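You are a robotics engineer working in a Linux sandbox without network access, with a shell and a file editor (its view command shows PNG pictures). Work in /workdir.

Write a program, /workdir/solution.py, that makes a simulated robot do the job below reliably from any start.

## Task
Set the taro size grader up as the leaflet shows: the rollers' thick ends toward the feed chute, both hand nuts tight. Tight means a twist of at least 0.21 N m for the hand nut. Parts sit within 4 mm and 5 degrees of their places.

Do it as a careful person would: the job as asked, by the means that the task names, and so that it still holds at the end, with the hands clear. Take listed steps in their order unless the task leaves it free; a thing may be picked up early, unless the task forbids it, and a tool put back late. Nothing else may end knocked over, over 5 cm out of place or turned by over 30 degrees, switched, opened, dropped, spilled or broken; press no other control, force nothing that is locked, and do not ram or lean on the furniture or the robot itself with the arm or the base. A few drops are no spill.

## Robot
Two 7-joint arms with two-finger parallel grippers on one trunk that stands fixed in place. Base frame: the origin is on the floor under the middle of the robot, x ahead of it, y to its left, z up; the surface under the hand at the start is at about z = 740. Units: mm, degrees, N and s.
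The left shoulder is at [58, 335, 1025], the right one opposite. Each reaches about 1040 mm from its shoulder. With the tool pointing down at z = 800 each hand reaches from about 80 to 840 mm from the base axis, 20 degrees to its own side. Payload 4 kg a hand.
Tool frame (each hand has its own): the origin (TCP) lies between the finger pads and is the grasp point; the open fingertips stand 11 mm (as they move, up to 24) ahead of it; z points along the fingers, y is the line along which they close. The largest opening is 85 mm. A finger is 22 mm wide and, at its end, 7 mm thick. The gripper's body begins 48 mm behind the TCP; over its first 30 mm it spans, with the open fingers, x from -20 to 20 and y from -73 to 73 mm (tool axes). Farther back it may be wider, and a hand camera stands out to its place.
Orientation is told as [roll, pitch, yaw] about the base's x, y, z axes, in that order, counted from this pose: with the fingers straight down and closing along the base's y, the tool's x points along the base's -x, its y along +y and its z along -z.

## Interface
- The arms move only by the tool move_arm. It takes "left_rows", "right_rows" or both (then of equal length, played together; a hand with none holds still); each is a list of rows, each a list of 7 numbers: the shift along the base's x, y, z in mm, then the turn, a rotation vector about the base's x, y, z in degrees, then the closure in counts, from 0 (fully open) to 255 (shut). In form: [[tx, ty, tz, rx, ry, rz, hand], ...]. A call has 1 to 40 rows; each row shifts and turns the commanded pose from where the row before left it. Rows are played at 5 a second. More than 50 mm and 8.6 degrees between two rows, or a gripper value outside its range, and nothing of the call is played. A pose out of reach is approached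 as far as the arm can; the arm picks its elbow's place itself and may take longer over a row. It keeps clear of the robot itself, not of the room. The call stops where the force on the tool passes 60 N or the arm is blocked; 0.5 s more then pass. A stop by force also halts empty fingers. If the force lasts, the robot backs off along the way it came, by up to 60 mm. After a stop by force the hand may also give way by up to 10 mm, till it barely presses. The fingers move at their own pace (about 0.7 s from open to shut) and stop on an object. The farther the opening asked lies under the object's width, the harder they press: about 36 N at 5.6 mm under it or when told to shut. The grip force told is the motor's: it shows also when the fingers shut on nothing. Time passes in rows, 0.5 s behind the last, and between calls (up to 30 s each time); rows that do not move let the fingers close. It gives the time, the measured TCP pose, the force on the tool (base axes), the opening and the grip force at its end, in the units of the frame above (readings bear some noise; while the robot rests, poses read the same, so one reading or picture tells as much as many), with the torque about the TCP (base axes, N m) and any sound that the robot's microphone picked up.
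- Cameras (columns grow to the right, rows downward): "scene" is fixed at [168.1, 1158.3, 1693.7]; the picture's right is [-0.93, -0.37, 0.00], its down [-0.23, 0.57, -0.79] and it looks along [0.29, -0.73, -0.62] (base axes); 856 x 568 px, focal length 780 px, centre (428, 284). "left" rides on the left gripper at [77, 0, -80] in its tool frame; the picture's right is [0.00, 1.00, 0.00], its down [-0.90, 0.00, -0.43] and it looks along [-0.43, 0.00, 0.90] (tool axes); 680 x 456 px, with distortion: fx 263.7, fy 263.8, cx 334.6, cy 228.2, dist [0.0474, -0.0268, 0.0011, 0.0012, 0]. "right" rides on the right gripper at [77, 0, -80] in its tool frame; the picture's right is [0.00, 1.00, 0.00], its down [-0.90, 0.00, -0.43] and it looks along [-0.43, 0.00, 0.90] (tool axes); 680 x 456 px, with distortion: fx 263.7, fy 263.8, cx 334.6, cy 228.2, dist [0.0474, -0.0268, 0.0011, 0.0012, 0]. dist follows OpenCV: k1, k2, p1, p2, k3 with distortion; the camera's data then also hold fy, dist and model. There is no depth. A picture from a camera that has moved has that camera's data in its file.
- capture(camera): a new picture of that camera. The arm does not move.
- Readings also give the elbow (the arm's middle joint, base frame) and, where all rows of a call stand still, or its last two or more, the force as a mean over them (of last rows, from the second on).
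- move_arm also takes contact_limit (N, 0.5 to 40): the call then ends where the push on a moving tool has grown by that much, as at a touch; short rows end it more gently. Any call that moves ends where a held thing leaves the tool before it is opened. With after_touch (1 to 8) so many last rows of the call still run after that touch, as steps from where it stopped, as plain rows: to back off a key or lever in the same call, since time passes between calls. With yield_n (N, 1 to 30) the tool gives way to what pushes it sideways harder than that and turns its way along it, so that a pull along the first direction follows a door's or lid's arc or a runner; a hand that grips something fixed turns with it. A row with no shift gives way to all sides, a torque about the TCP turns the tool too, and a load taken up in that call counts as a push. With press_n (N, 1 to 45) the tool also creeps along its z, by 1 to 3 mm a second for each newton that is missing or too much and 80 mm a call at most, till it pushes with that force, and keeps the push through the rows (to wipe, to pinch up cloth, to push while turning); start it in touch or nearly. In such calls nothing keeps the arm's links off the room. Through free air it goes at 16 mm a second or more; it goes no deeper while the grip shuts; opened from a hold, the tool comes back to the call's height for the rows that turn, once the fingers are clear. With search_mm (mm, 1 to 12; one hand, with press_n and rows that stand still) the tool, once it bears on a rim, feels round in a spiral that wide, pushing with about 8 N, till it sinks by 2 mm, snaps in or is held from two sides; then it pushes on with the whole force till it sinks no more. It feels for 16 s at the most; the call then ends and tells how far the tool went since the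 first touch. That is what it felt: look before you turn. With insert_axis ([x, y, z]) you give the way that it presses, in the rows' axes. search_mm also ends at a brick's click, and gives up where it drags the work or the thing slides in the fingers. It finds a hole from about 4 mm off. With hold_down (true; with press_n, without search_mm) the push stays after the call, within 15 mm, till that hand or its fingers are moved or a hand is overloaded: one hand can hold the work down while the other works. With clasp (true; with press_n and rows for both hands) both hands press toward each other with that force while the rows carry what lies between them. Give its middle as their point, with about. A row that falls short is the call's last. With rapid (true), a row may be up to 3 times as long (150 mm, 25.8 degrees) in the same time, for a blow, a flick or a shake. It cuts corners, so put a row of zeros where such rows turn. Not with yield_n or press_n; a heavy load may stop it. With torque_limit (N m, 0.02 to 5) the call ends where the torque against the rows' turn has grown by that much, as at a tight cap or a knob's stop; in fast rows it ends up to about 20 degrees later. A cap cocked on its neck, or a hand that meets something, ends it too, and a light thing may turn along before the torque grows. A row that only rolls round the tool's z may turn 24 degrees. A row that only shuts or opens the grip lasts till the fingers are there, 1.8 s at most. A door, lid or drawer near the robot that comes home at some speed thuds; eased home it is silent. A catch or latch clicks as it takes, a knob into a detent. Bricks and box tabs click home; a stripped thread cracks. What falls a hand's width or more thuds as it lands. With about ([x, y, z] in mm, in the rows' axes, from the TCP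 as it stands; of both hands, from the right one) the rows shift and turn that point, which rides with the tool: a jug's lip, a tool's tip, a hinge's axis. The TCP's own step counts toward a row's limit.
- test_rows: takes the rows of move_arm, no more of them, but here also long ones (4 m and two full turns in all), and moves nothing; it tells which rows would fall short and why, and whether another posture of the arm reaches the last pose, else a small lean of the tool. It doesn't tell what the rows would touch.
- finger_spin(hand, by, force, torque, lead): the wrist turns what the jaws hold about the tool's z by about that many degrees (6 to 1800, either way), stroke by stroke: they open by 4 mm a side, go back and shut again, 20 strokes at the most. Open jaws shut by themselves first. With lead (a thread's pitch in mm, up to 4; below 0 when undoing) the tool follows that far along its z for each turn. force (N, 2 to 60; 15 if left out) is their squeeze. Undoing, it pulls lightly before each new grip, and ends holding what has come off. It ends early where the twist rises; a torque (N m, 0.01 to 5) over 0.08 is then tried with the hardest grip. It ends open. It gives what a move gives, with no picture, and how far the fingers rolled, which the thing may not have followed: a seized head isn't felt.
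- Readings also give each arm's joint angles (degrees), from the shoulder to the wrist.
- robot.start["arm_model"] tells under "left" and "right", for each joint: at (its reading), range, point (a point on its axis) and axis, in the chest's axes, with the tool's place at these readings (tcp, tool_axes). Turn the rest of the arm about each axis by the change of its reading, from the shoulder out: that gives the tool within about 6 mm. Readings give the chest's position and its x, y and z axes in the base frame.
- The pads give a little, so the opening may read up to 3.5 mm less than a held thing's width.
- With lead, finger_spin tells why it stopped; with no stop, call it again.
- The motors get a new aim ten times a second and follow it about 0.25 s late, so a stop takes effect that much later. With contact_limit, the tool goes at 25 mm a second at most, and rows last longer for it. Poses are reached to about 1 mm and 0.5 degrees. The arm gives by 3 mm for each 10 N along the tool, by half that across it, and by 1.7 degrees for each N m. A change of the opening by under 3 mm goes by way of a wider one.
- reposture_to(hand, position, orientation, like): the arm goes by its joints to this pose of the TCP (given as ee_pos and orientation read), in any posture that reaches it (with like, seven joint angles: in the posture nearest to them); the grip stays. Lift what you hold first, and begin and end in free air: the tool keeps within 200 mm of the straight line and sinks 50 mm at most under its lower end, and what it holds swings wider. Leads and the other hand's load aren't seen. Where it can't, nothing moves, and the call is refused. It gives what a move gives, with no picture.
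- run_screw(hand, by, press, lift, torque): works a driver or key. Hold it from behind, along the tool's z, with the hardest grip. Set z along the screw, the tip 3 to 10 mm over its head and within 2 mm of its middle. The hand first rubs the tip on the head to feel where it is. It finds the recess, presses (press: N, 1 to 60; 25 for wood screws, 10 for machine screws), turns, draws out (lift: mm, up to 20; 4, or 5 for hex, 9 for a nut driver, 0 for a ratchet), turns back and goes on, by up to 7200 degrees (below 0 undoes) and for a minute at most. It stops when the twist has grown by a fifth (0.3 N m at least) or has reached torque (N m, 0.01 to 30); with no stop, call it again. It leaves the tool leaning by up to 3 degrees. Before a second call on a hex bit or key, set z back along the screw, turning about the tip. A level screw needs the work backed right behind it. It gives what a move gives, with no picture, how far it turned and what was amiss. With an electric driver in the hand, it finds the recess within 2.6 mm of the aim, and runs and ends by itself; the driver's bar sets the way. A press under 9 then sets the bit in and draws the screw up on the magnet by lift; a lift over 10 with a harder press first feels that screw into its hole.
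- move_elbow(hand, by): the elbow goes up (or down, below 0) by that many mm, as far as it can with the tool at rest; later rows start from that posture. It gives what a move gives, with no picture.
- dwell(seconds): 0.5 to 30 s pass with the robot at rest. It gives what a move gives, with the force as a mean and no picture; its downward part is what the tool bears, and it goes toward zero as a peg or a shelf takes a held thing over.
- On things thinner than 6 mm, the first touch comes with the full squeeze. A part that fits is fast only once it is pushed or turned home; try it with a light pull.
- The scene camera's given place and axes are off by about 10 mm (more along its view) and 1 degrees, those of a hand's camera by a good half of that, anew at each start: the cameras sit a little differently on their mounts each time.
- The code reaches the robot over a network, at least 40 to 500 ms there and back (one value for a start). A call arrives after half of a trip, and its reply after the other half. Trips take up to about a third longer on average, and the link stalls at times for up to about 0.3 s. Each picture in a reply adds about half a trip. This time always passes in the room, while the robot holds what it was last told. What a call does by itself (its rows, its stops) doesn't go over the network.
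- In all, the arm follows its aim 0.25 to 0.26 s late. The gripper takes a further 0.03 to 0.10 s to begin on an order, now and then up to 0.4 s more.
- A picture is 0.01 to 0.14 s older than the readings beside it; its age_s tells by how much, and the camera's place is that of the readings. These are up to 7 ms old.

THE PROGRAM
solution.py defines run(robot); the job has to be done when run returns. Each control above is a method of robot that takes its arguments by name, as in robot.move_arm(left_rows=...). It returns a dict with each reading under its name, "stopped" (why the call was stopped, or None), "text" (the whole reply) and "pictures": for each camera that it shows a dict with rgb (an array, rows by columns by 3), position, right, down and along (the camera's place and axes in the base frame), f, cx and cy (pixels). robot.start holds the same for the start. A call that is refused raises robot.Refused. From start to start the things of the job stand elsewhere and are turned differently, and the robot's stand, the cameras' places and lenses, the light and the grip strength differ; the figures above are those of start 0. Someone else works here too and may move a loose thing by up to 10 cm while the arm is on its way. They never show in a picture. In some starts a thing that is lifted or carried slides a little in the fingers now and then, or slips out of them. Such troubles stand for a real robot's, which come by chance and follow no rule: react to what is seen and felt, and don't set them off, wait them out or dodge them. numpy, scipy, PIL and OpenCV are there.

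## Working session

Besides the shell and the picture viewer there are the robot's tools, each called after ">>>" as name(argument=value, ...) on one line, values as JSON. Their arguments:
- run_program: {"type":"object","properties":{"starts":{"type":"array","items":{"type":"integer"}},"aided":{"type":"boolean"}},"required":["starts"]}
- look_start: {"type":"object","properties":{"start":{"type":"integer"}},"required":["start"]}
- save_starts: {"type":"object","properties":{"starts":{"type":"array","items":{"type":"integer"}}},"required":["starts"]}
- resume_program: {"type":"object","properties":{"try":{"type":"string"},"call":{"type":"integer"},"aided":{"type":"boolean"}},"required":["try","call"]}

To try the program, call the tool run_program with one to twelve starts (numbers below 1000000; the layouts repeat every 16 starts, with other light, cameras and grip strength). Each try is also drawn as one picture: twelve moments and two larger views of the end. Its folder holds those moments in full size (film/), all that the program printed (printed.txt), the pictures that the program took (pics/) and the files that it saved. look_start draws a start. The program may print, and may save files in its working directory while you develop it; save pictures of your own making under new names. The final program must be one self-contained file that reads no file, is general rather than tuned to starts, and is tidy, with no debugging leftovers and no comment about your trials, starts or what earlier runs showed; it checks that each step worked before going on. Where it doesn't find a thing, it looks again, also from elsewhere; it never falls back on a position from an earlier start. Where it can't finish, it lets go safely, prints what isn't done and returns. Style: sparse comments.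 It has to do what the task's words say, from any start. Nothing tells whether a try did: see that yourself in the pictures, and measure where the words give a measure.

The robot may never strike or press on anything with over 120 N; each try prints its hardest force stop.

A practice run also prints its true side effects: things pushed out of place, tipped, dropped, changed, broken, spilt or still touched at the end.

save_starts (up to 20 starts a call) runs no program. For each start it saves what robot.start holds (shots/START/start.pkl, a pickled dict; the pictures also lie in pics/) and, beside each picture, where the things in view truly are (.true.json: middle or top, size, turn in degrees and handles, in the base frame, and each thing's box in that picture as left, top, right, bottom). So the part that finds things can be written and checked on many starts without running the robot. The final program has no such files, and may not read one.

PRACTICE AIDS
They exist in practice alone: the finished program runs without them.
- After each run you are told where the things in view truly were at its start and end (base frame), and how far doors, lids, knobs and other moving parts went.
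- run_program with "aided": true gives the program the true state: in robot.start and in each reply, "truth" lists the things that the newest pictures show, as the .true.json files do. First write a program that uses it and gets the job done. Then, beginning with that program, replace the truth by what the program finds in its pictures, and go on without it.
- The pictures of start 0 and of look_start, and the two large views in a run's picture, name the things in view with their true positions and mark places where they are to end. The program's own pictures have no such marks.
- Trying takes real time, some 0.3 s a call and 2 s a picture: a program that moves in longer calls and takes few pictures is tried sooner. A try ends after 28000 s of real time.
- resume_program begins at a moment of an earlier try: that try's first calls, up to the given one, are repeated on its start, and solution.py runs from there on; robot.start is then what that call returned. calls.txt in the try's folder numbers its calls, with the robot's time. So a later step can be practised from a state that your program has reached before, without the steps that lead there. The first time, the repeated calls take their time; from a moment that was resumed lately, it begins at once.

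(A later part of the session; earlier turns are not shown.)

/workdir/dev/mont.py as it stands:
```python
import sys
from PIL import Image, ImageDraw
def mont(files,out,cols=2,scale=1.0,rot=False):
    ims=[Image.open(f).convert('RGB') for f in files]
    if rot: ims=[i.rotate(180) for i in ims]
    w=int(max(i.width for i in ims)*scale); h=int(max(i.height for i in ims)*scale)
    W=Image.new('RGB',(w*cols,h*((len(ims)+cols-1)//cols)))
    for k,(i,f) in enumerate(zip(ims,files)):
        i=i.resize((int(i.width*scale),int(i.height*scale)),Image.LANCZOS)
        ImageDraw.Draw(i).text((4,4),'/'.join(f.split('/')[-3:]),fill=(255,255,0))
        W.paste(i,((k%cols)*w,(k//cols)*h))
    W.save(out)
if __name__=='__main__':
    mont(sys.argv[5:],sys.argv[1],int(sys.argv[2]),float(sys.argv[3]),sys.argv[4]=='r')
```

```bash
cd /workdir; ls runs runs/005*; head -c 9000 runs/005*/printed.txt
```

```text
runs:
003_start14
004_start0
005_start0

runs/005_start0:
calls.txt
film
film.png
pics
printed.txt
shots.pkl
solution.py
go right [ 350 -300 1100] [  0.   0. -20.] -> [351.2, -298.4, 1100.2] [0.0, -0.1, -20.1] None [1.2, 0.1, 0.7] 85.4 [-30.9, -2.2, -34.9, 98.3, -1.2, 83.5, 156.1] ["right joints allow a turn about the tool's z of: [330.0, -20.0]"]
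go left [ 700   60 1000] [  0. -35.   0.] -> [699.7, 61.3, 1000.8] [0.1, -34.8, 0.0] None [0.0, 0.6, -0.7] 85.3 [13.6, 38.7, -30.2, 75.2, 51.3, 49.4, 119.1] ["left joints allow a turn about the tool's z of: [60.0, -360.0]"]
go left [830  60 890] [  0. -35.   0.] -> [829.9, 58.0, 889.4] [0.0, -35.0, 0.0] None [-0.1, -0.8, 1.0] 85.3 [14.5, 60.7, -27.9, 51.2, 53.2, 47.2, 128.6] ["left joints allow a turn about the tool's z of: [50.0, -350.0]"]
go left [835   0 890] [  0. -35.   0.] -> [835.5, 0.2, 889.4] [0.0, -35.0, 0.0] None [0.6, 0.6, 0.1] 85.3 [21.1, 66.0, -27.9, 38.6, 52.0, 53.6, 130.7] ["left joints allow a turn about the tool's z of: [50.0, -330.0]"]
go left [835 -30 960] [  0. -35.   0.] -> [835.5, -28.8, 959.7] [0.0, -35.0, 0.0] None [0.6, -1.3, 0.5] 85.3 [26.4, 67.6, -29.4, 20.8, 48.9, 66.3, 139.6] ["left joints allow a turn about the tool's z of: [30.0, -320.0]"]
go left [840  60 960] [  0. -35.   0.] -> [839.4, 61.2, 960.7] [-0.1, -35.0, 0.0] None [0.0, -0.3, 0.5] 85.3 [14.9, 58.7, -29.8, 42.0, 48.3, 55.9, 137.3] ["left joints allow a turn about the tool's z of: [40.0, -340.0]"]
go left [ 700   60 1000] [  0. -35.   0.] -> [697.5, 60.0, 998.6] [0.0, -35.2, 0.0] None [-0.3, -1.1, -0.1] 85.3 [14.0, 38.4, -29.7, 76.2, 51.8, 48.5, 118.0] ["left joints allow a turn about the tool's z of: [60.0, -360.0]"]
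go left [660  60 960] [0. 0. 0.] -> [662.2, 59.3, 961.7] [0.1, 0.0, 0.1] None [-0.7, -0.1, -0.2] 85.3 [15.4, 58.9, -37.7, 32.4, 31.7, 94.2, 145.4] ["left joints allow a turn about the tool's z of: [30.0, -340.0]"]
go left [690 200 950] [0. 0. 0.] -> [690.7, 196.6, 947.8] [0.0, 0.0, 0.1] None [0.7, -0.7, -0.6] 85.3 [0.5, 56.3, -38.2, 41.8, 31.0, 88.7, 155.1] ["left joints allow a turn about the tool's z of: [20.0, -350.0]"]
go left [680 120 950] [ 0.  0. 45.] -> [680.2, 122.1, 951.8] [0.0, 0.1, 44.7] None [-0.2, 0.8, -0.8] 85.3 [10.2, 56.6, -29.9, 37.3, 24.5, 89.9, 107.5] ["left joints allow a turn about the tool's z of: [70.0, -300.0]"]
go left [660 200 950] [ 0.  0. 90.] -> [659.9, 200.3, 950.0] [-0.2, -0.2, 90.1] None [1.0, 0.1, -0.2] 85.3 [2.4, 48.5, -24.7, 53.5, 18.7, 81.1, 67.7] ["left joints allow a turn about the tool's z of: [120.0, -270.0]"]
go left [670  60 950] [ 0.  0. 90.] -> [669.7, 59.8, 950.1] [0.2, 0.0, 90.1] None [0.8, -0.5, 0.4] 85.3 [18.5, 58.7, -22.5, 31.0, 19.0, 92.4, 60.0] ["left joints allow a turn about the tool's z of: [120.0, -250.0]"]
go left [680 250 960] [  0.   0. 135.] -> [680.0, 250.9, 959.0] [0.1, 0.2, 135.1] None [0.6, 0.8, -0.2] 85.3 [1.3, 48.9, -15.3, 48.8, 11.4, 83.3, 32.1] ["left joints allow a turn about the tool's z of: [160.0, -230.0]"]
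go left [640 200 950] [  0.   0. 180.] -> [640.9, 199.8, 950.6] [-0.2, 0.0, 179.7] None [-0.2, -0.2, 0.0] 85.3 [10.0, 43.6, -5.7, 59.4, 4.2, 77.2, -14.7] ["left joints allow a turn about the tool's z of: [210.0, -180.0]"]
go left [640  50 950] [  0.   0. 180.] -> [638.5, 46.4, 949.7] [-0.2, -0.1, -179.8] None [0.0, -0.4, -0.7] 85.3 [24.5, 52.2, -4.7, 42.3, 3.9, 85.7, -27.9] ["left joints allow a turn about the tool's z of: [220.0, -160.0]"]
go left [660 120 950] [  0.   0. 225.] -> [661.7, 122.6, 949.7] [0.4, -0.1, -134.8] None [0.3, 0.2, -0.1] 85.3 [19.6, 50.0, 2.2, 46.6, -2.0, 83.2, -63.1] ["left joints allow a turn about the tool's z of: [260.0, -120.0]"]
go left [680 200 950] [  0.   0. 270.] -> [680.4, 200.6, 948.9] [-0.1, 0.1, -90.3] None [0.3, 0.3, 0.0] 85.3 [15.9, 49.9, 11.5, 47.1, -8.7, 83.7, -97.1] ["left joints allow a turn about the tool's z of: [290.0, -90.0]"]
go left [680  60 950] [  0.   0. 270.] -> [678.1, 59.7, 950.1] [-0.1, 0.1, -89.8] None [0.0, 0.2, 0.3] 85.3 [26.1, 59.1, 11.8, 27.5, -10.1, 94.0, -110.8] ["left joints allow a turn about the tool's z of: [300.0, -70.0]"]
go left [680 330 950] [  0.   0. 270.] -> [680.2, 330.6, 951.1] [0.0, -0.3, -89.9] None [-0.3, -0.2, -0.7] 85.3 [4.4, 47.4, 12.0, 52.0, -9.2, 81.3, -84.9] ["left joints allow a turn about the tool's z of: [290.0, -100.0]"]
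go left [680 230 960] [  0. -25. 270.] -> [681.9, 228.7, 959.8] [0.2, -25.0, -90.1] None [0.2, 0.4, 0.2] 85.3 [-2.3, 48.3, 1.3, 53.5, -26.3, 80.6, -81.8] ["left joints allow a turn about the tool's z of: [290.0, -100.0]"]
go left [680 230 960] [  0.  25. 270.] -> [678.8, 230.5, 960.4] [-0.2, 25.1, -90.0] None [0.0, 0.4, 0.7] 85.3 [26.9, 56.1, 22.4, 38.8, 5.9, 93.2, -103.0] ["left joints allow a turn about the tool's z of: [290.0, -80.0]"]
go left [680 230 960] [ 25.   0. 270.] -> [680.3, 230.8, 959.4] [25.3, 0.1, -89.9] None [1.0, 0.4, -0.5] 85.3 [19.2, 31.5, 12.4, 86.3, -3.2, 37.9, -98.0] ["left joints allow a turn about the tool's z of: [320.0, -120.0]"]
go left [640 230 960] [-20.   0. 270.] -> [637.9, 230.0, 959.5] [-19.9, 0.0, -90.1] None [-0.2, -0.4, 0.1] 85.3 [7.7, 64.4, -3.8, 17.7, 0.1, 117.6, -99.8] ["left joints allow a turn about the tool's z of: [0.0, 0.0]"]
go left [690 420 960] [  0.   0. 270.] -> [691.2, 420.0, 961.2] [-0.6, -0.1, -90.2] None [-0.1, 0.8, 0.4] 85.3 [-9.0, 51.1, -2.5, 42.3, 2.0, 87.2, -82.5] ["left joints allow a turn about the tool's z of: [270.0, -100.0]"]
go left [690 420 860] [  0.   0. 270.] -> [689.8, 420.6, 859.1] [0.3, 0.3, -89.7] None [-0.1, 0.0, 0.3] 85.3 [-9.8, 53.8, -4.0, 56.0, 3.7, 70.0, -84.1] ["left joints allow a turn about the tool's z of: [280.0, -110.0]"]
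go left [660 420 860] [  0.   0. 200.] -> [660.3, 418.8, 859.8] [-0.3, -0.2, -160.1] None [1.0, 0.5, -0.5] 85.3 [-16.9, 51.4, -18.8, 63.6, 16.0, 67.6, -21.2] ["left joints allow a turn about the tool's z of: [220.0, -190.0]"]
go left [660 440 860] [  0.   0. 130.] -> [659.9, 439.0, 859.9] [0.3, -0.1, 129.9] None [0.1, 0.9, -0.2] 85.3 [-25.3, 54.9, -34.7, 62.4, 29.4, 71.1, 43.1] ["left joints allow a turn about the tool's z of: [150.0, -260.0]"]
go left [690 440 860] [ 0.  0. 60.] -> [690.1, 441.4, 860.1] [-0.3, 0.1, 60.3] None [-0.4, -0.4, 0.7] 85.3 [-26.9, 61.9, -47.8, 53.5, 41.6, 78.4, 109.3] ["left joints allow a turn about the tool's z of: [70.0, -320.0]"]
go left [393 346 860] [ 0.  0. 72.] -> [393.4, 347.7, 861.3] [0.2, 0.1, 71.6] None [0.1, -0.7, -0.2] 85.3 [-43.1, 31.2, -54.9, 121.2, 36.0, 45.9, 74.0] ["left joints allow a turn about the tool's z of: [140.0, -360.0]"]
go left [393 346 800] [ 0.  0. 72.] -> [393.1, 344.0, 799.9] [0.0, -0.1, 72.1] None [-0.8, -0.2, 1.0] 85.3 [-34.2, 37.1, -44.2, 125.5, 46.6, 35.4, 63.6] ["left joints allow a turn about the tool's z of: [140.0, -360.0]"]
go left [393 346 800] [  0.   0. 162.] -> [393.5, 346.6, 799.2] [0.3, 0.0, 161.8] None [0.3, 0.2, 0.0] 85.3 [-17.8, 30.5, -19.4, 125.9, 21.4, 26.8, -0.1] ["left joints allow a turn about the tool's z of: [230.0, -270.0]"]
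go left [355 126 850] [  0.   0. 162.] -> [353.2, 127.0, 850.4] [-0.5, 0.0, 162.3] None [-0.1, 0.4, -0.4] 85.3 [17.8, 25.6, -22.5, 118.8, 16.1, 38.5, -33.3] ["left joints allow a turn about the tool's z of: [260.0, -230.0]"]
go left [355 126 780] [  0.   0. 162.] -> [356.7, 126.8, 780.0] [0.3, 0.0, 161.8] None [0.0, 1.0, 0.4] 85.3 [21.8, 34.8, -16.6, 122.2, 21.6, 25.6, -36.9] ["left joints allow a turn about the tool's z of: [260.0, -230.0]"]
go left [355 126 780] [ 0.  0. 72.] -> [355.6, 123.0, 779.4] [-0.3, -0.1, 72.0] None [0.5, 0.0, -0.4] 85.3 [6.9, 40.9, -39.9, 121.6, 48.4, 34.4, 26.1] ["left joints allow a turn about the tool's z of: [170.0, -310.0]"]
go left [355 126 780] [0. 0. 0.] -> [354.1, 126.7, 781.0] [0.0, 0.0, 0.1] None [-0.4, 0.4, 0.4] 85.3 [-3.4, 49.2, -57.2, 121.5, 61.7, 46.3, 85.9] ["left joints allow a turn about the tool's z of: [100.0, -360.0]"]
go left [355 126 900] [0. 0. 0.] -> [355.2, 127.0, 900.3] [0.0, 0.0, 0.1] None [-0.4, 0.4, 0.0] 85.3 [-13.6, 38.4, -72.9, 113.9, 42.8, 61.0, 100.9] ["left joints allow a turn about the tool's z of: [110.0, -360.0]"]
go left [520 200 850] [0. 0. 0.] -> [520.4, 198.3, 846.5] [0.0, 0.0, 0.1] None [-0.5, -0.6, 0.1] 85.3 [-19.2, 53.9, -64.2, 94.9, 52.5, 66.4, 120.9] ["left joints allow a turn about the tool's z of: [60.0, -360.0]"]
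go left [520  50 850] [0. 0. 0.] -> [517.6, 50.8, 852.9] [0.3, 0.1, -0.3] None [-0.3, 0.3, -0.5] 85.3 [1.6, 57.2, -61.5, 81.6, 51.2, 71.8, 112.2] ["left joints allow a turn about the tool's z of: [70.0, -360.0]"]
go left [ 520 -120  850] [0. 0. 0.] -> [522.0, -118.4, 850.2] [-0.1, -0.1, 0.2] None [0.3, 0.0, 0.3] 85.3 [25.4, 66.1, -57.6, 52.7, 51.4, 81.5, 111.6] ["left joints allow a turn about the tool's z of: [70.0, -320.0]"]
go left [ 400  250 1000] [ 0.  0. 20.] -> [400.1, 249.1, 1001.1] [0.1, 0.0, 19.7] None [-0.6, 0.1, -0.2] 85.3 [-43.3, 30.3, -83.5, 104.2, 31.4, 74.6, 111.9] ["left joints allow a turn about the tool's z of: [100.0, -320.0]"]
0.5 93.8 [401.1, 249.4, 1001.3] [0.1, 0.0, 19.7]
0.5 94.6 [401.0, 249.4, 1002.2] [0.1, 0.0, 20.2]
0.5 95.4 [400.7, 250.3, 1002.2] [0.1, 0.0, 20.2]
0.5 96.2 [401.7, 250.6, 1003.4] [0.1, 0.
```

```bash
cd /workdir; grep -A22 '^0.5 93' runs/005*/printed.txt | cut -c1-200; P=runs/005_start0/pics; ls $P/*.png | tr '\n' ' ' | sed 's#runs/005_start0/pics/##g'; F=($(ls $P/*left.png)); python3 dev/mont.py /tmp/a.png 2 1.4 r ${F[2]} ${F[3]} ${F[4]} ${F[5]}
```

```text
0.5 93.8 [401.1, 249.4, 1001.3] [0.1, 0.0, 19.7]
0.5 94.6 [401.0, 249.4, 1002.2] [0.1, 0.0, 20.2]
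0.5 95.4 [400.7, 250.3, 1002.2] [0.1, 0.0, 20.2]
0.5 96.2 [401.7, 250.6, 1003.4] [0.1, 0.0, 20.2]
-0.5 97.0 [401.9, 249.8, 1002.2] [0.2, 0.0, 20.1]
-0.5 97.7 [400.9, 249.3, 1002.2] [0.1, 0.0, 20.2]
-0.5 98.5 [401.5, 248.4, 1001.2] [0.2, 0.0, 20.2]
-0.5 99.3 [400.1, 247.9, 1000.2] [0.2, 0.0, 20.2]
0 100.1 [400.2, 247.8, 1000.4] [0.1, 0.0, 20.2]
0 100.9 [400.2, 247.9, 1000.4] [0.1, 0.0, 20.2]
go left [ 400  250 1000] [ 0.  0. 20.] -> [399.7, 248.9, 999.7] [0.2, 0.0, 20.3] None [0.4, 0.2, -0.4] 68.4 [-43.1, 30.2, -83.2, 104.4, 31.3, 74.3, 111.3] ["left joints allow a turn about the tool's z
go left [ 400  250 1000] [ 0.  0. 20.] -> [400.0, 250.1, 999.6] [-0.3, 0.0, 19.8] None [0.5, 0.5, 0.2] 52.4 [-44.0, 30.3, -83.8, 104.6, 31.3, 74.0, 112.0] ["left joints allow a turn about the tool's z
go left [ 400  250 1000] [ 0.  0. 20.] -> [400.2, 249.6, 999.4] [0.0, 0.0, 20.2] None [0.2, 0.4, -0.4] 35.2 [-43.4, 30.3, -83.3, 104.4, 31.3, 74.2, 111.5] ["left joints allow a turn about the tool's z
go left [ 400  250 1000] [ 0.  0. 20.] -> [399.6, 250.3, 1000.8] [0.0, 0.0, 19.7] None [-0.4, 0.3, -0.2] 25.0 [-43.7, 30.3, -83.6, 104.4, 31.4, 74.4, 112.1] ["left joints allow a turn about the tool's
go left [ 400  250 1000] [ 0.  0. 20.] -> [399.9, 250.4, 999.6] [0.0, 0.0, 20.2] None [-0.2, -0.5, -0.3] 18.5 [-43.6, 30.2, -83.4, 104.5, 31.3, 74.2, 111.6] ["left joints allow a turn about the tool's
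go left [ 400  250 1000] [ 0.  0. 20.] -> [400.1, 249.5, 999.8] [0.0, 0.0, 20.2] None [1.0, -0.2, 0.4] 11.6 [-43.4, 30.3, -83.3, 104.4, 31.3, 74.2, 111.5] ["left joints allow a turn about the tool's z
go left [ 400  250 1000] [ 0.  0. 20.] -> [400.1, 249.5, 999.9] [0.0, 0.0, 19.8] None [0.7, 0.3, 0.1] 7.8 [-43.4, 30.3, -83.4, 104.4, 31.4, 74.3, 111.8] ["left joints allow a turn about the tool's z o
go left [ 400  250 1000] [ 0.  0. 20.] -> [399.7, 250.7, 999.7] [0.0, -0.1, 19.8] None [0.5, -0.1, 0.7] 0.0 [-43.6, 30.3, -83.5, 104.5, 31.4, 74.3, 111.9] ["left joints allow a turn about the tool's z
go left [ 400  250 1000] [ 0.  0. 20.] -> [399.9, 249.9, 1000.7] [0.0, 0.0, 20.3] None [0.0, -0.1, 0.1] 85.0 [-43.5, 30.1, -83.4, 104.3, 31.2, 74.4, 111.6] ["left joints allow a turn about the tool's 
go left [ 300  450 1100] [ 0.  0. 40.] -> [301.2, 448.6, 1098.7] [-0.1, 0.2, 39.8] None [-0.1, 0.5, 0.1] 85.0 [-99.9, 33.8, -116.6, 100.9, 29.7, 95.0, 121.9] ["left joints allow a turn about the tool'
go right [ 690 -160  960] [0. 0. 0.] -> [688.7, -162.3, 958.9] [0.0, 0.0, 0.0] None [-0.5, 0.2, -0.4] 85.4 [5.6, 56.3, -33.5, 37.7, 27.4, 90.8, 154.6] ["right joints allow a turn about the tool's z of
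go right [ 680 -100  950] [  0.   0. -45.] -> [680.6, -100.7, 950.8] [-0.2, 0.0, -44.8] None [0.2, -0.3, 0.6] 85.4 [13.8, 57.8, -25.5, 33.5, 21.4, 91.5, 107.6] ["right joints allow a turn about the to
go right [ 670 -160  950] [  0.   0. -90.] -> [671.1, -159.5, 950.5] [0.3, 0.2, -90.0] None [0.1, -0.8, -0.1] 85.4 [8.9, 51.0, -18.5, 46.7, 14.3, 83.7, 67.7] ["right joints allow a turn about the tool
000_left.png 000_right.png 000_scene.png 003_left.png 006_left.png 008_left.png 010_left.png 012_left.png 015_left.png 017_left.png 019_left.png 022_left.png 024_left.png 026_left.png 029_left.png 031_left.png 033_left.png 036_left.png 038_left.png 040_left.png 043_left.png 045_left.png 047_left.png 050_left.png 052_left.png 054_left.png 057_left.png 059_left.png 062_left.png 064_left.png 067_left.png 069_left.png 072_left.png 074_left.png 076_left.png 079_left.png 081_left.png 084_left.png 086_left.png 088_left.png 091_left.png 106_left.png 108_left.png 110_left.png 113_left.png 115_left.png 117_left.png 119_left.png 122_left.png 124_left.png 128_right.png 130_right.png 132_right.png 135_right.png 137_right.png 139_right.png 142_right.png 144_right.png 146_right.png 149_right.png 151_right.png 
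```

View /tmp/a.png

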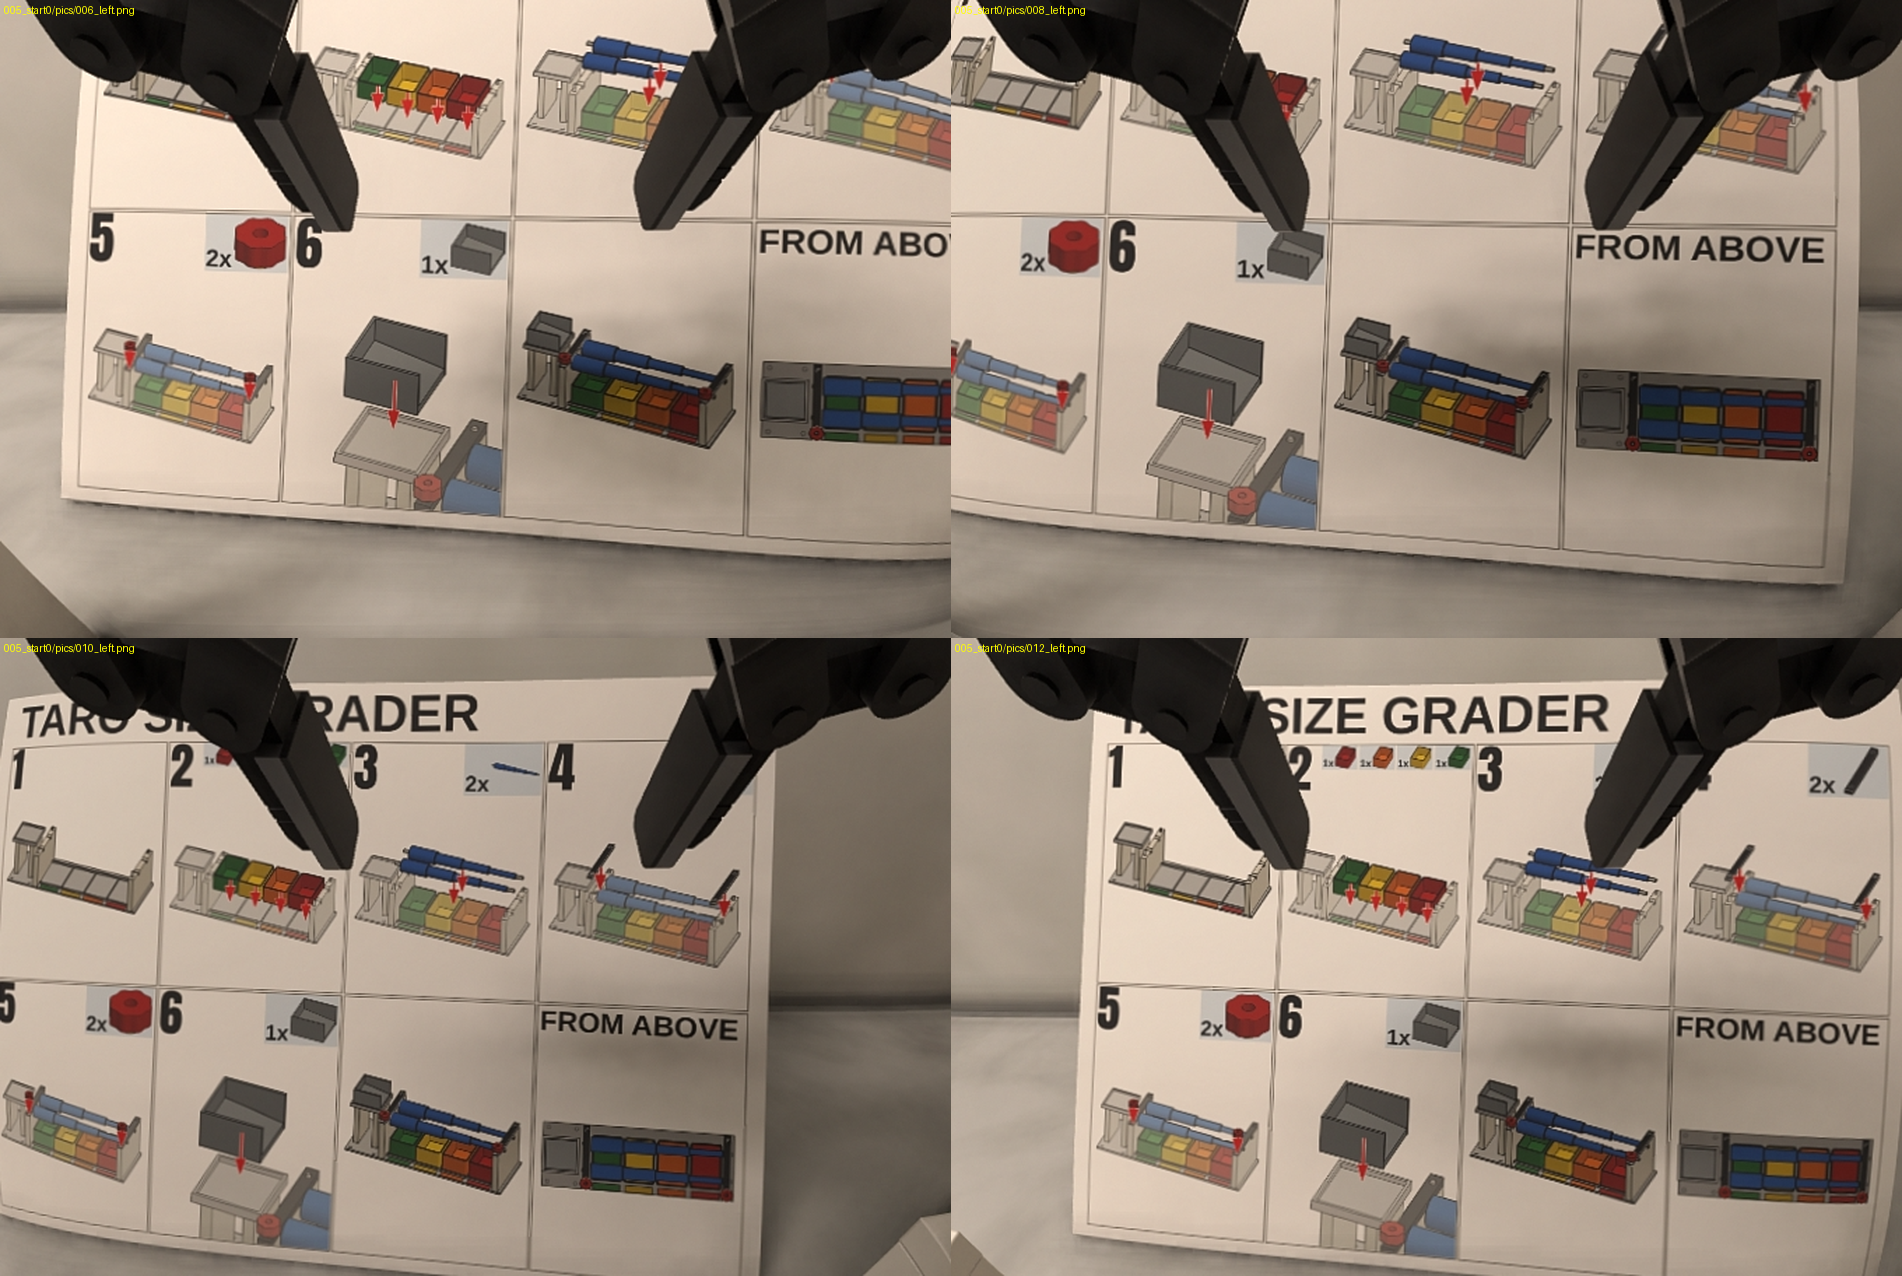

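```bash
cd /workdir; P=runs/005_start0/pics; python3 dev/mont.py /tmp/a.png 3 1 n $P/{017,019,022,024,026,029,031,033,036,038,040,045}_left.png;  python3 dev/mont.py /tmp/b.png 3 1 n $P/{057,059,062,064,069,072,076,079,086}_left.png $P/{146,149,151}_right.png
```

```text
(no output)
```

View /tmp/a.png

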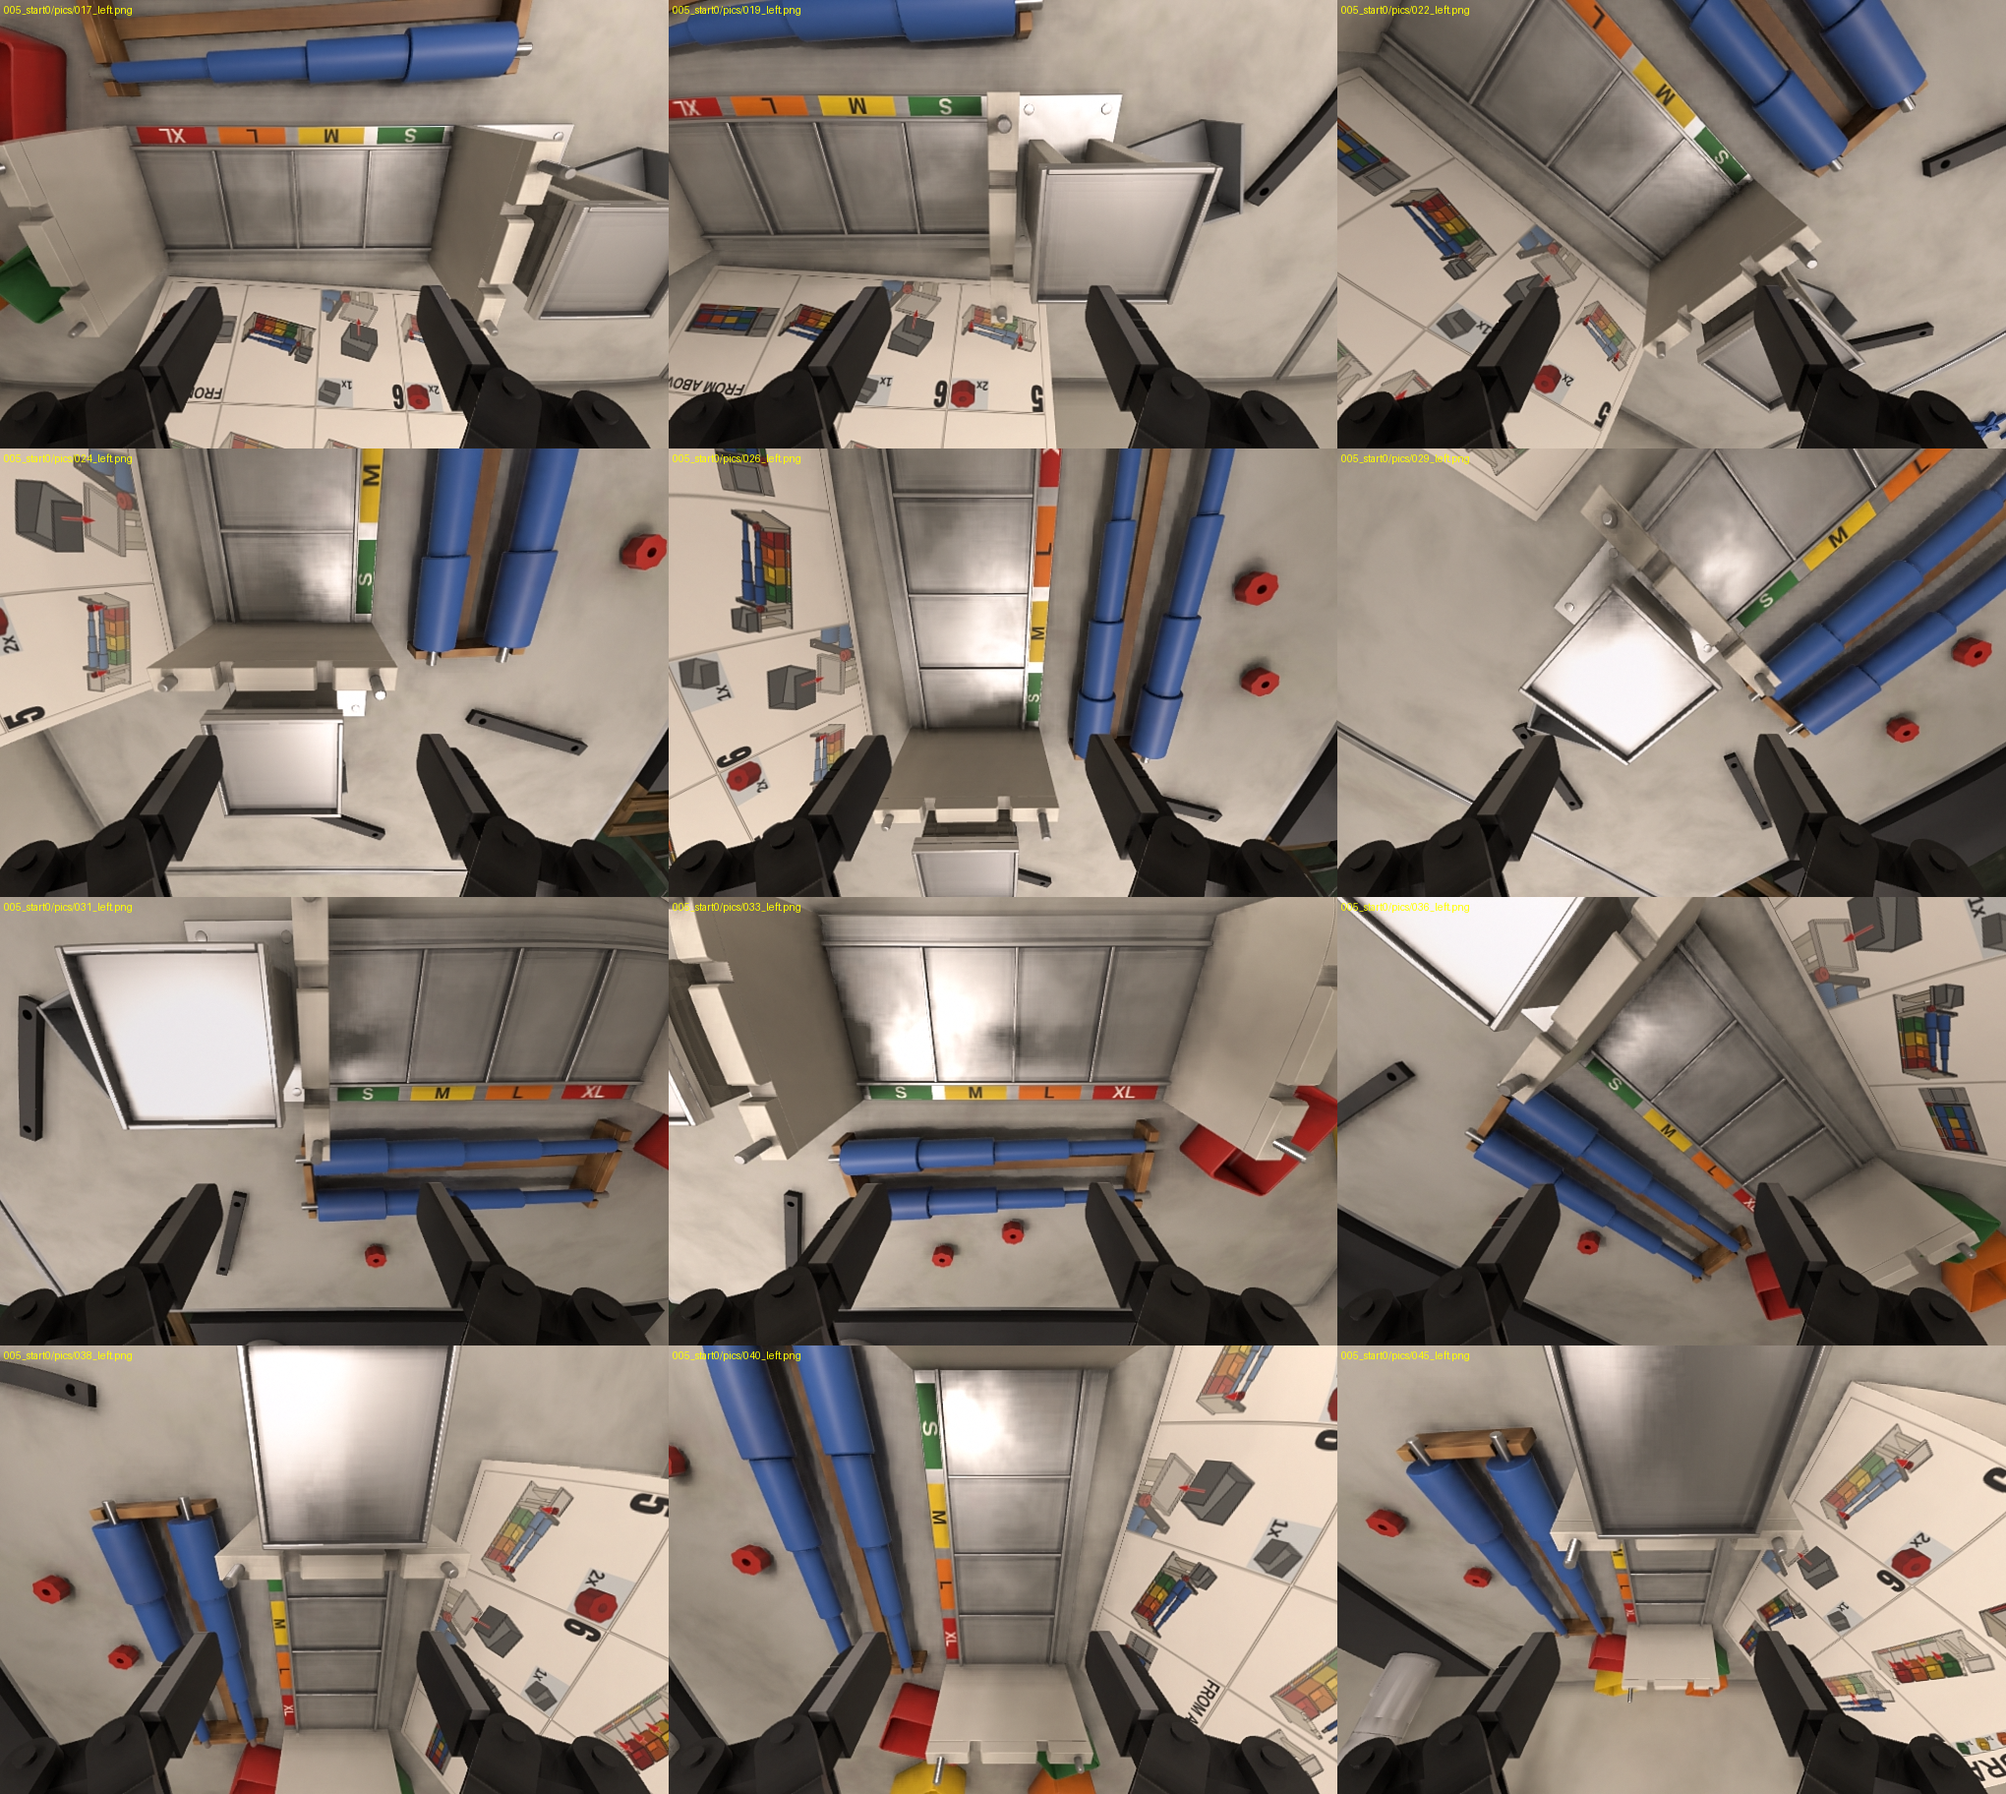

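View /tmp/b.png

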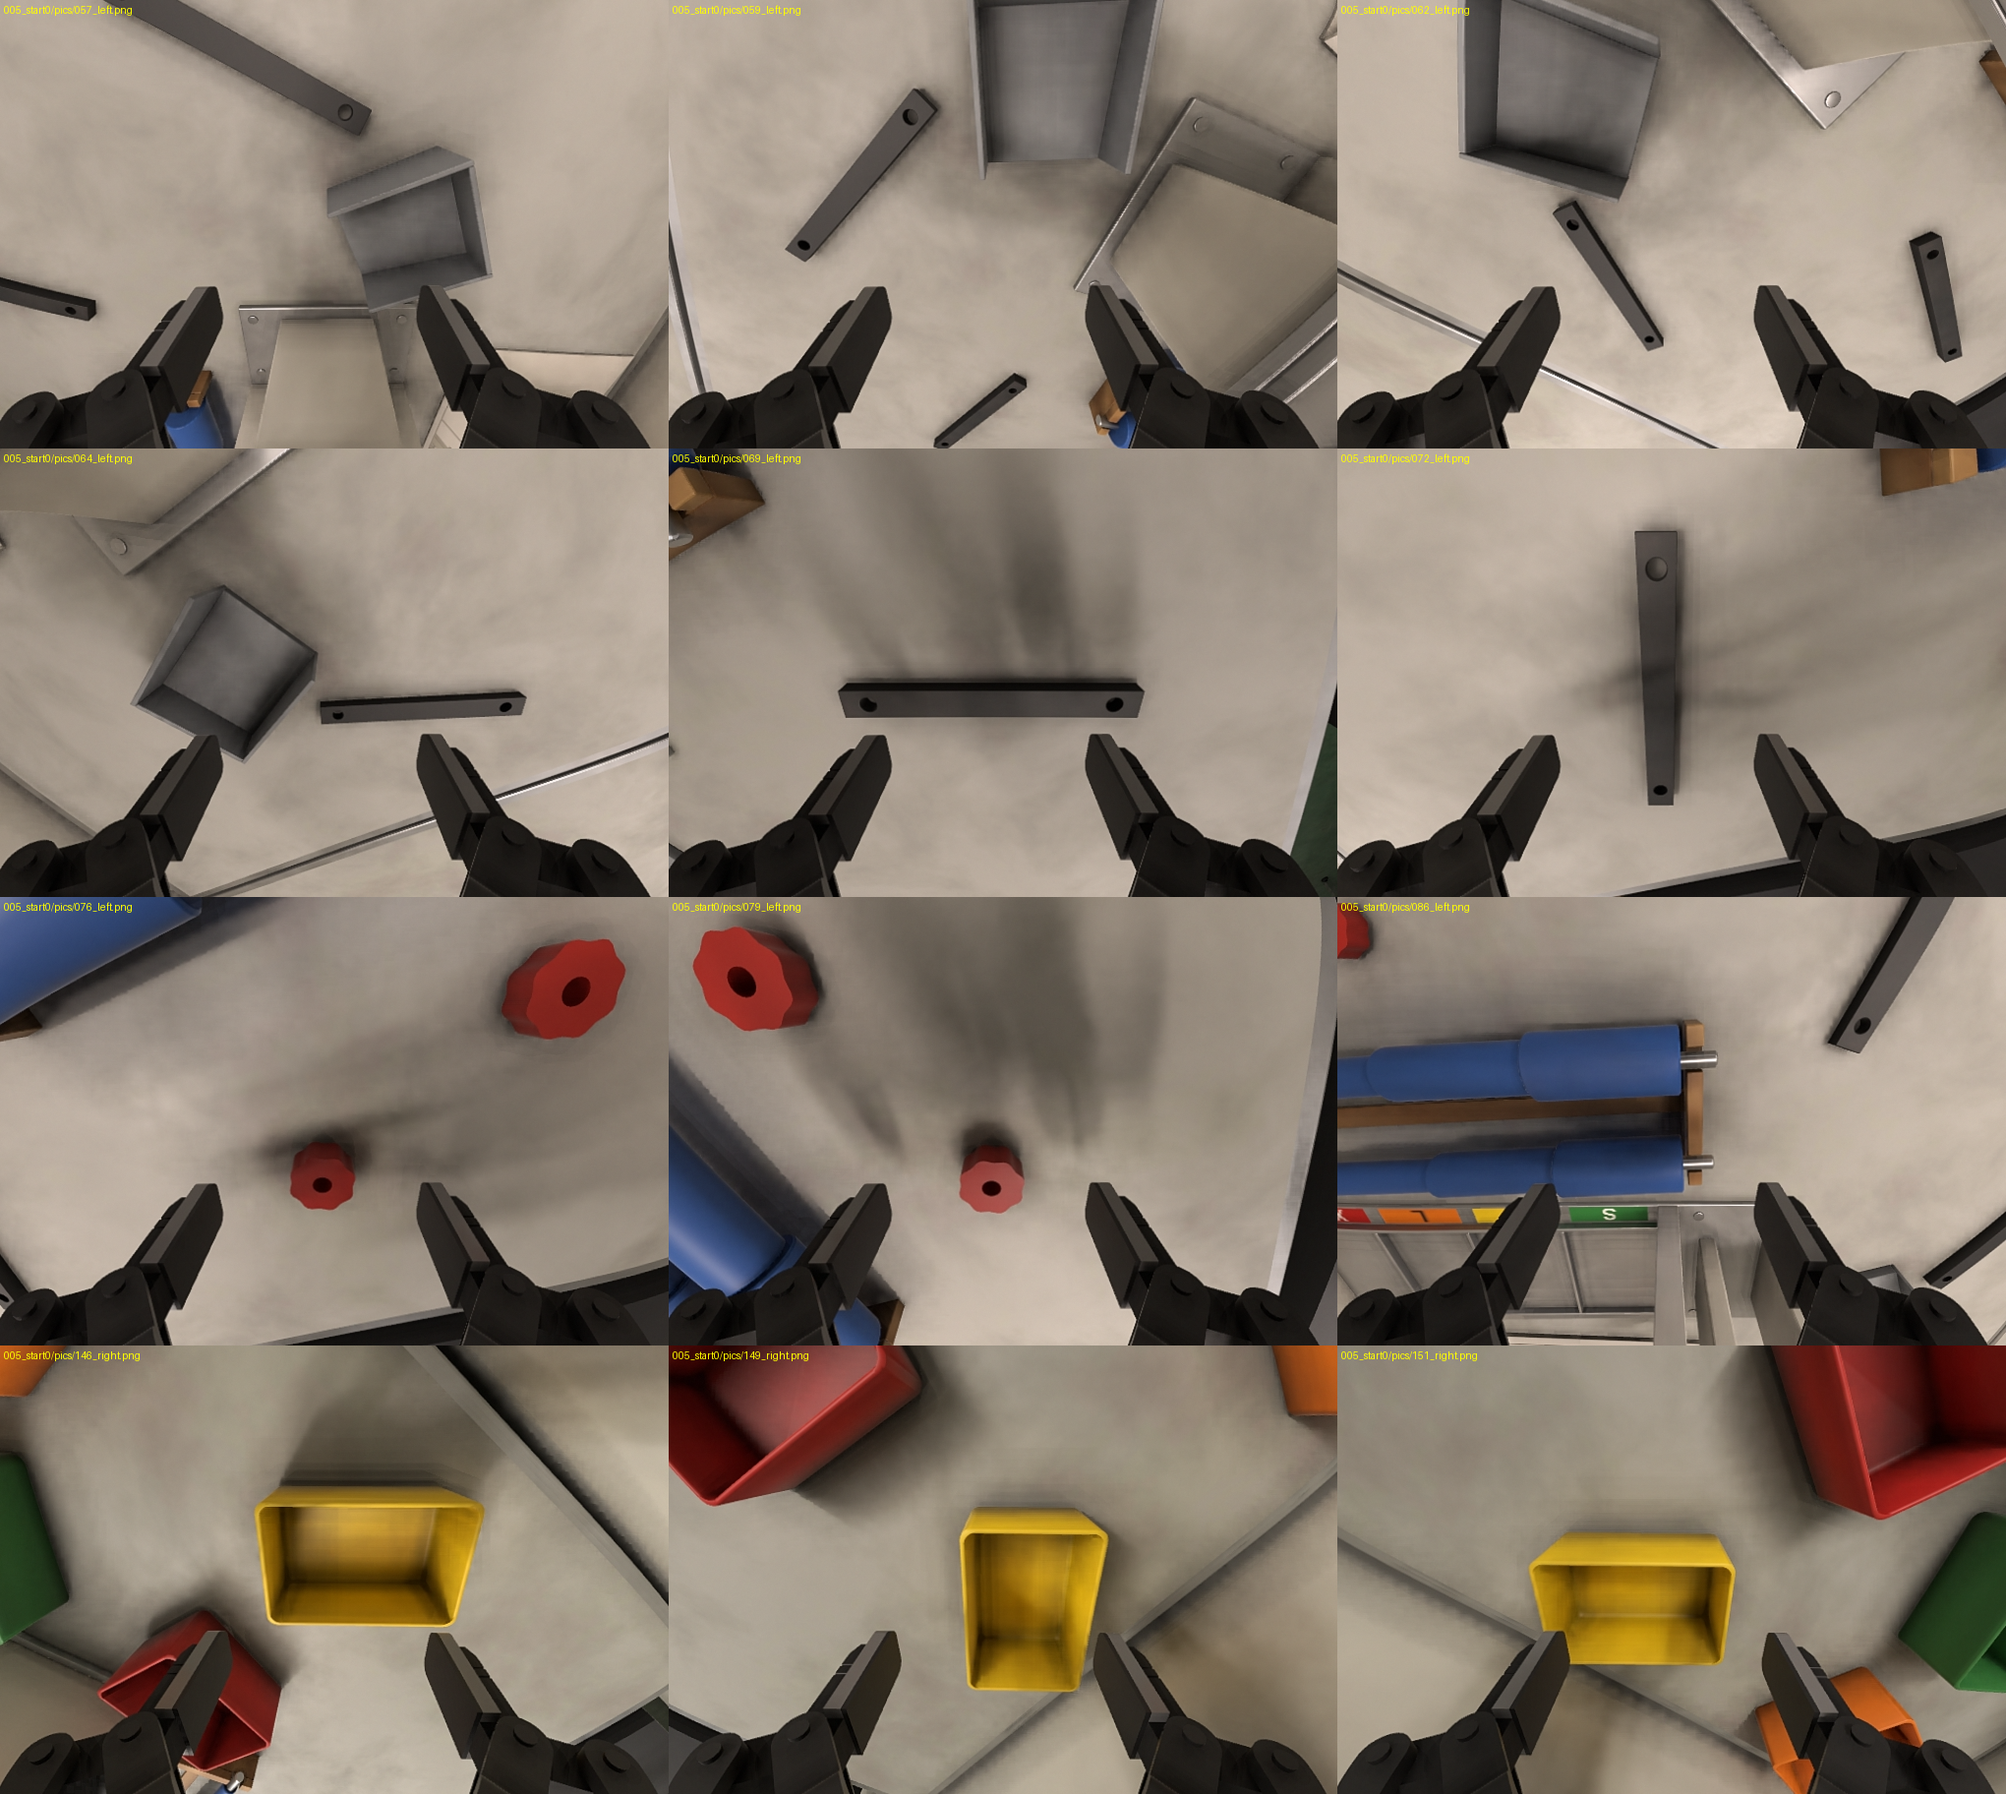

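```bash
cd /workdir; cat > dev/ba.py <<'E'
import numpy as np, cv2, pickle, sys
from scipy.spatial.transform import Rotation as Rot
from scipy.optimize import least_squares
R0=np.diag([-1.,1.,-1.])
S=pickle.load(open('runs/005_start0/shots.pkl','rb'))
for s in S:
    p=s['pic']; s['Rc']=np.array([p['right'],p['down'],p['along']]).T; s['pc']=np.array(p['position'])
    s['Rt']=Rot.from_euler('xyz',s['ori'],degrees=True).as_matrix()@R0
if __name__=='__main__':
  for h in ['left','right']:
    A=np.array([s['Rt'].T@(s['pc']-s['pos']) for s in S if s['hand']==h]); print(h,A.mean(0),A.std(0))
    B=np.array([s['Rt'].T@s['Rc'] for s in S if s['hand']==h]); print(B.mean(0),B.std(0).max())
    print(S[0]['pic']['position'],S[0]['pic']['right'])
    V=[s for s in S if s['hand']==h and s['tag'] in('leaflet','frame')]
    sift=cv2.SIFT_create(contrastThreshold=0.03)
    med=np.median([cv2.cvtColor(s['pic']['rgb'],cv2.COLOR_RGB2GRAY) for s in V],0)
    mx=np.max([cv2.cvtColor(s['pic']['rgb'],cv2.COLOR_RGB2GRAY) for s in V],0)
    mask=(cv2.dilate(((mx<130)&(np.arange(456)[:,None]>280)).astype(np.uint8),np.ones((15,15)))==0).astype(np.uint8)
    for s in V:
        g=cv2.cvtColor(s['pic']['rgb'],cv2.COLOR_RGB2GRAY)
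        k,d=cv2.SIFT_create(contrastThreshold=0.03,enable_precise_upscale=True).detectAndCompute(g,mask); s['kp']=np.array([q.pt for q in k]); s['d']=d
    p=V[0]['pic']
    def rays(uv,x):
        K=np.array([[p['f']+x[6],0,p['cx']+x[7]],[0,p['fy']+x[6],p['cy']+x[8]],[0,0,1]])
        D=np.array(p['dist'])+np.array([x[9],x[10],0,0,0])
        n=cv2.undistortPointsIter(uv.reshape(-1,1,2),K,D,None,None,(3,30,1e-9)).reshape(-1,2)
        return np.c_[n,np.ones(len(n))]
    M=[]
    bf=cv2.BFMatcher()
    for i in range(len(V)):
        for j in range(i):
            for a,b in bf.knnMatch(V[i]['d'],V[j]['d'],k=2):
                if a.distance<0.7*b.distance: M.append((i,j,*V[i]['kp'][a.queryIdx],*V[j]['kp'][a.trainIdx]))
    M=np.array(M); I=M[:,0].astype(int); J=M[:,1].astype(int)
    Rc=np.array([s['Rc'] for s in V]); pc=np.array([s['pc'] for s in V])
    def res(x,sel):
        dR=Rot.from_rotvec(x[3:6],degrees=True).as_matrix()
        R=Rc@dR; P=pc+Rc@x[:3]
        a=np.einsum('nij,nj->ni',R[I[sel]],rays(M[sel,2:4].copy(),x)); b=np.einsum('nij,nj->ni',R[J[sel]],rays(M[sel,4:6].copy(),x))
        t=P[I[sel]]-P[J[sel]]
        e=np.einsum('ni,ni->n',np.cross(a,b),t)
        return 264*e/np.sqrt((np.cross(t,a)**2).sum(1)+(np.cross(t,b)**2).sum(1))
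    for nfree in (6,11):
        x=np.zeros(11); sel=np.abs(res(x,np.ones(len(M),bool)))<15
        for sc in (3,1,.5):
            f=lambda y:res(np.r_[y,np.zeros(11-nfree)],sel)
            r=least_squares(f,x[:nfree],loss='cauchy',f_scale=sc); x=np.r_[r.x,np.zeros(11-nfree)]
        e=res(x,sel); Jc=r.jac; sd=np.sqrt(np.diag(np.linalg.inv(Jc.T@Jc)))*.4
        print(h,len(M),sel.sum(),np.round(x,3),'med',np.median(abs(e)),'\n sd',np.round(sd,3))
E
python3 dev/ba.py
```

```text
left [ 77.00479079   0.2302025  -80.81530232] [0.53364479 0.61049836 0.22903647]
[[-6.26116465e-04 -9.02913367e-01 -4.29833474e-01]
 [ 1.00000740e+00 -3.85674057e-04 -6.60995076e-04]
 [ 4.33752380e-04 -4.29824448e-01  9.02917171e-01]] 0.0012174653226205184
[ 590.1   61.9 1023.4] [ 6.e-04  1.e+00 -4.e-04]
left 15245 10768 [ 4.055 -3.212  2.673 -0.325  0.228  0.231  0.     0.     0.     0.
  0.   ] med 0.25326898447217316 
 sd [0.041 0.048 0.033 0.006 0.006 0.005]
left 15245 10768 [ 3.838e+00 -3.338e+00  1.828e+00 -2.910e-01  1.680e-01  2.350e-01
  8.600e-01 -6.300e-01 -3.950e-01  1.000e-03 -0.000e+00] med 0.23411895536327376 
 sd [0.042 0.051 0.109 0.011 0.007 0.005 0.1   0.048 0.068 0.    0.   ]
right [ 76.96603897   0.0829616  -78.78849288] [0.16152913 0.14692361 0.16359576]
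[[-6.73857085e-04 -9.02600997e-01 -4.30513502e-01]
 [ 9.99990577e-01 -7.17851858e-04 -8.57505144e-05]
 [-2.36754637e-04 -4.30499108e-01  9.02596844e-01]] 0.001317872146271774
[ 590.1   61.9 1023.4] [ 6.e-04  1.e+00 -4.e-04]
right 1078 686 [ 1.718 -7.834 11.516 -0.218 -0.46  -0.404  0.     0.     0.     0.
  0.   ] med 0.2005659517682893 
 sd [0.142 4.259 8.885 0.03  0.026 0.036]
right 1078 686 [ 5.7400e-01 -1.2556e+01  2.0842e+01 -2.2800e-01 -4.3800e-01 -3.8300e-01
  5.2000e-01 -1.0450e+00 -3.0000e-03  1.0000e-03 -1.0000e-03] med 0.1852867463322354 
 sd [1.100e-01 4.635e+00 9.950e+00 8.400e-02 2.300e-02 3.500e-02 8.520e-01
 1.230e-01 5.660e-01 2.000e-03 1.000e-03]
```

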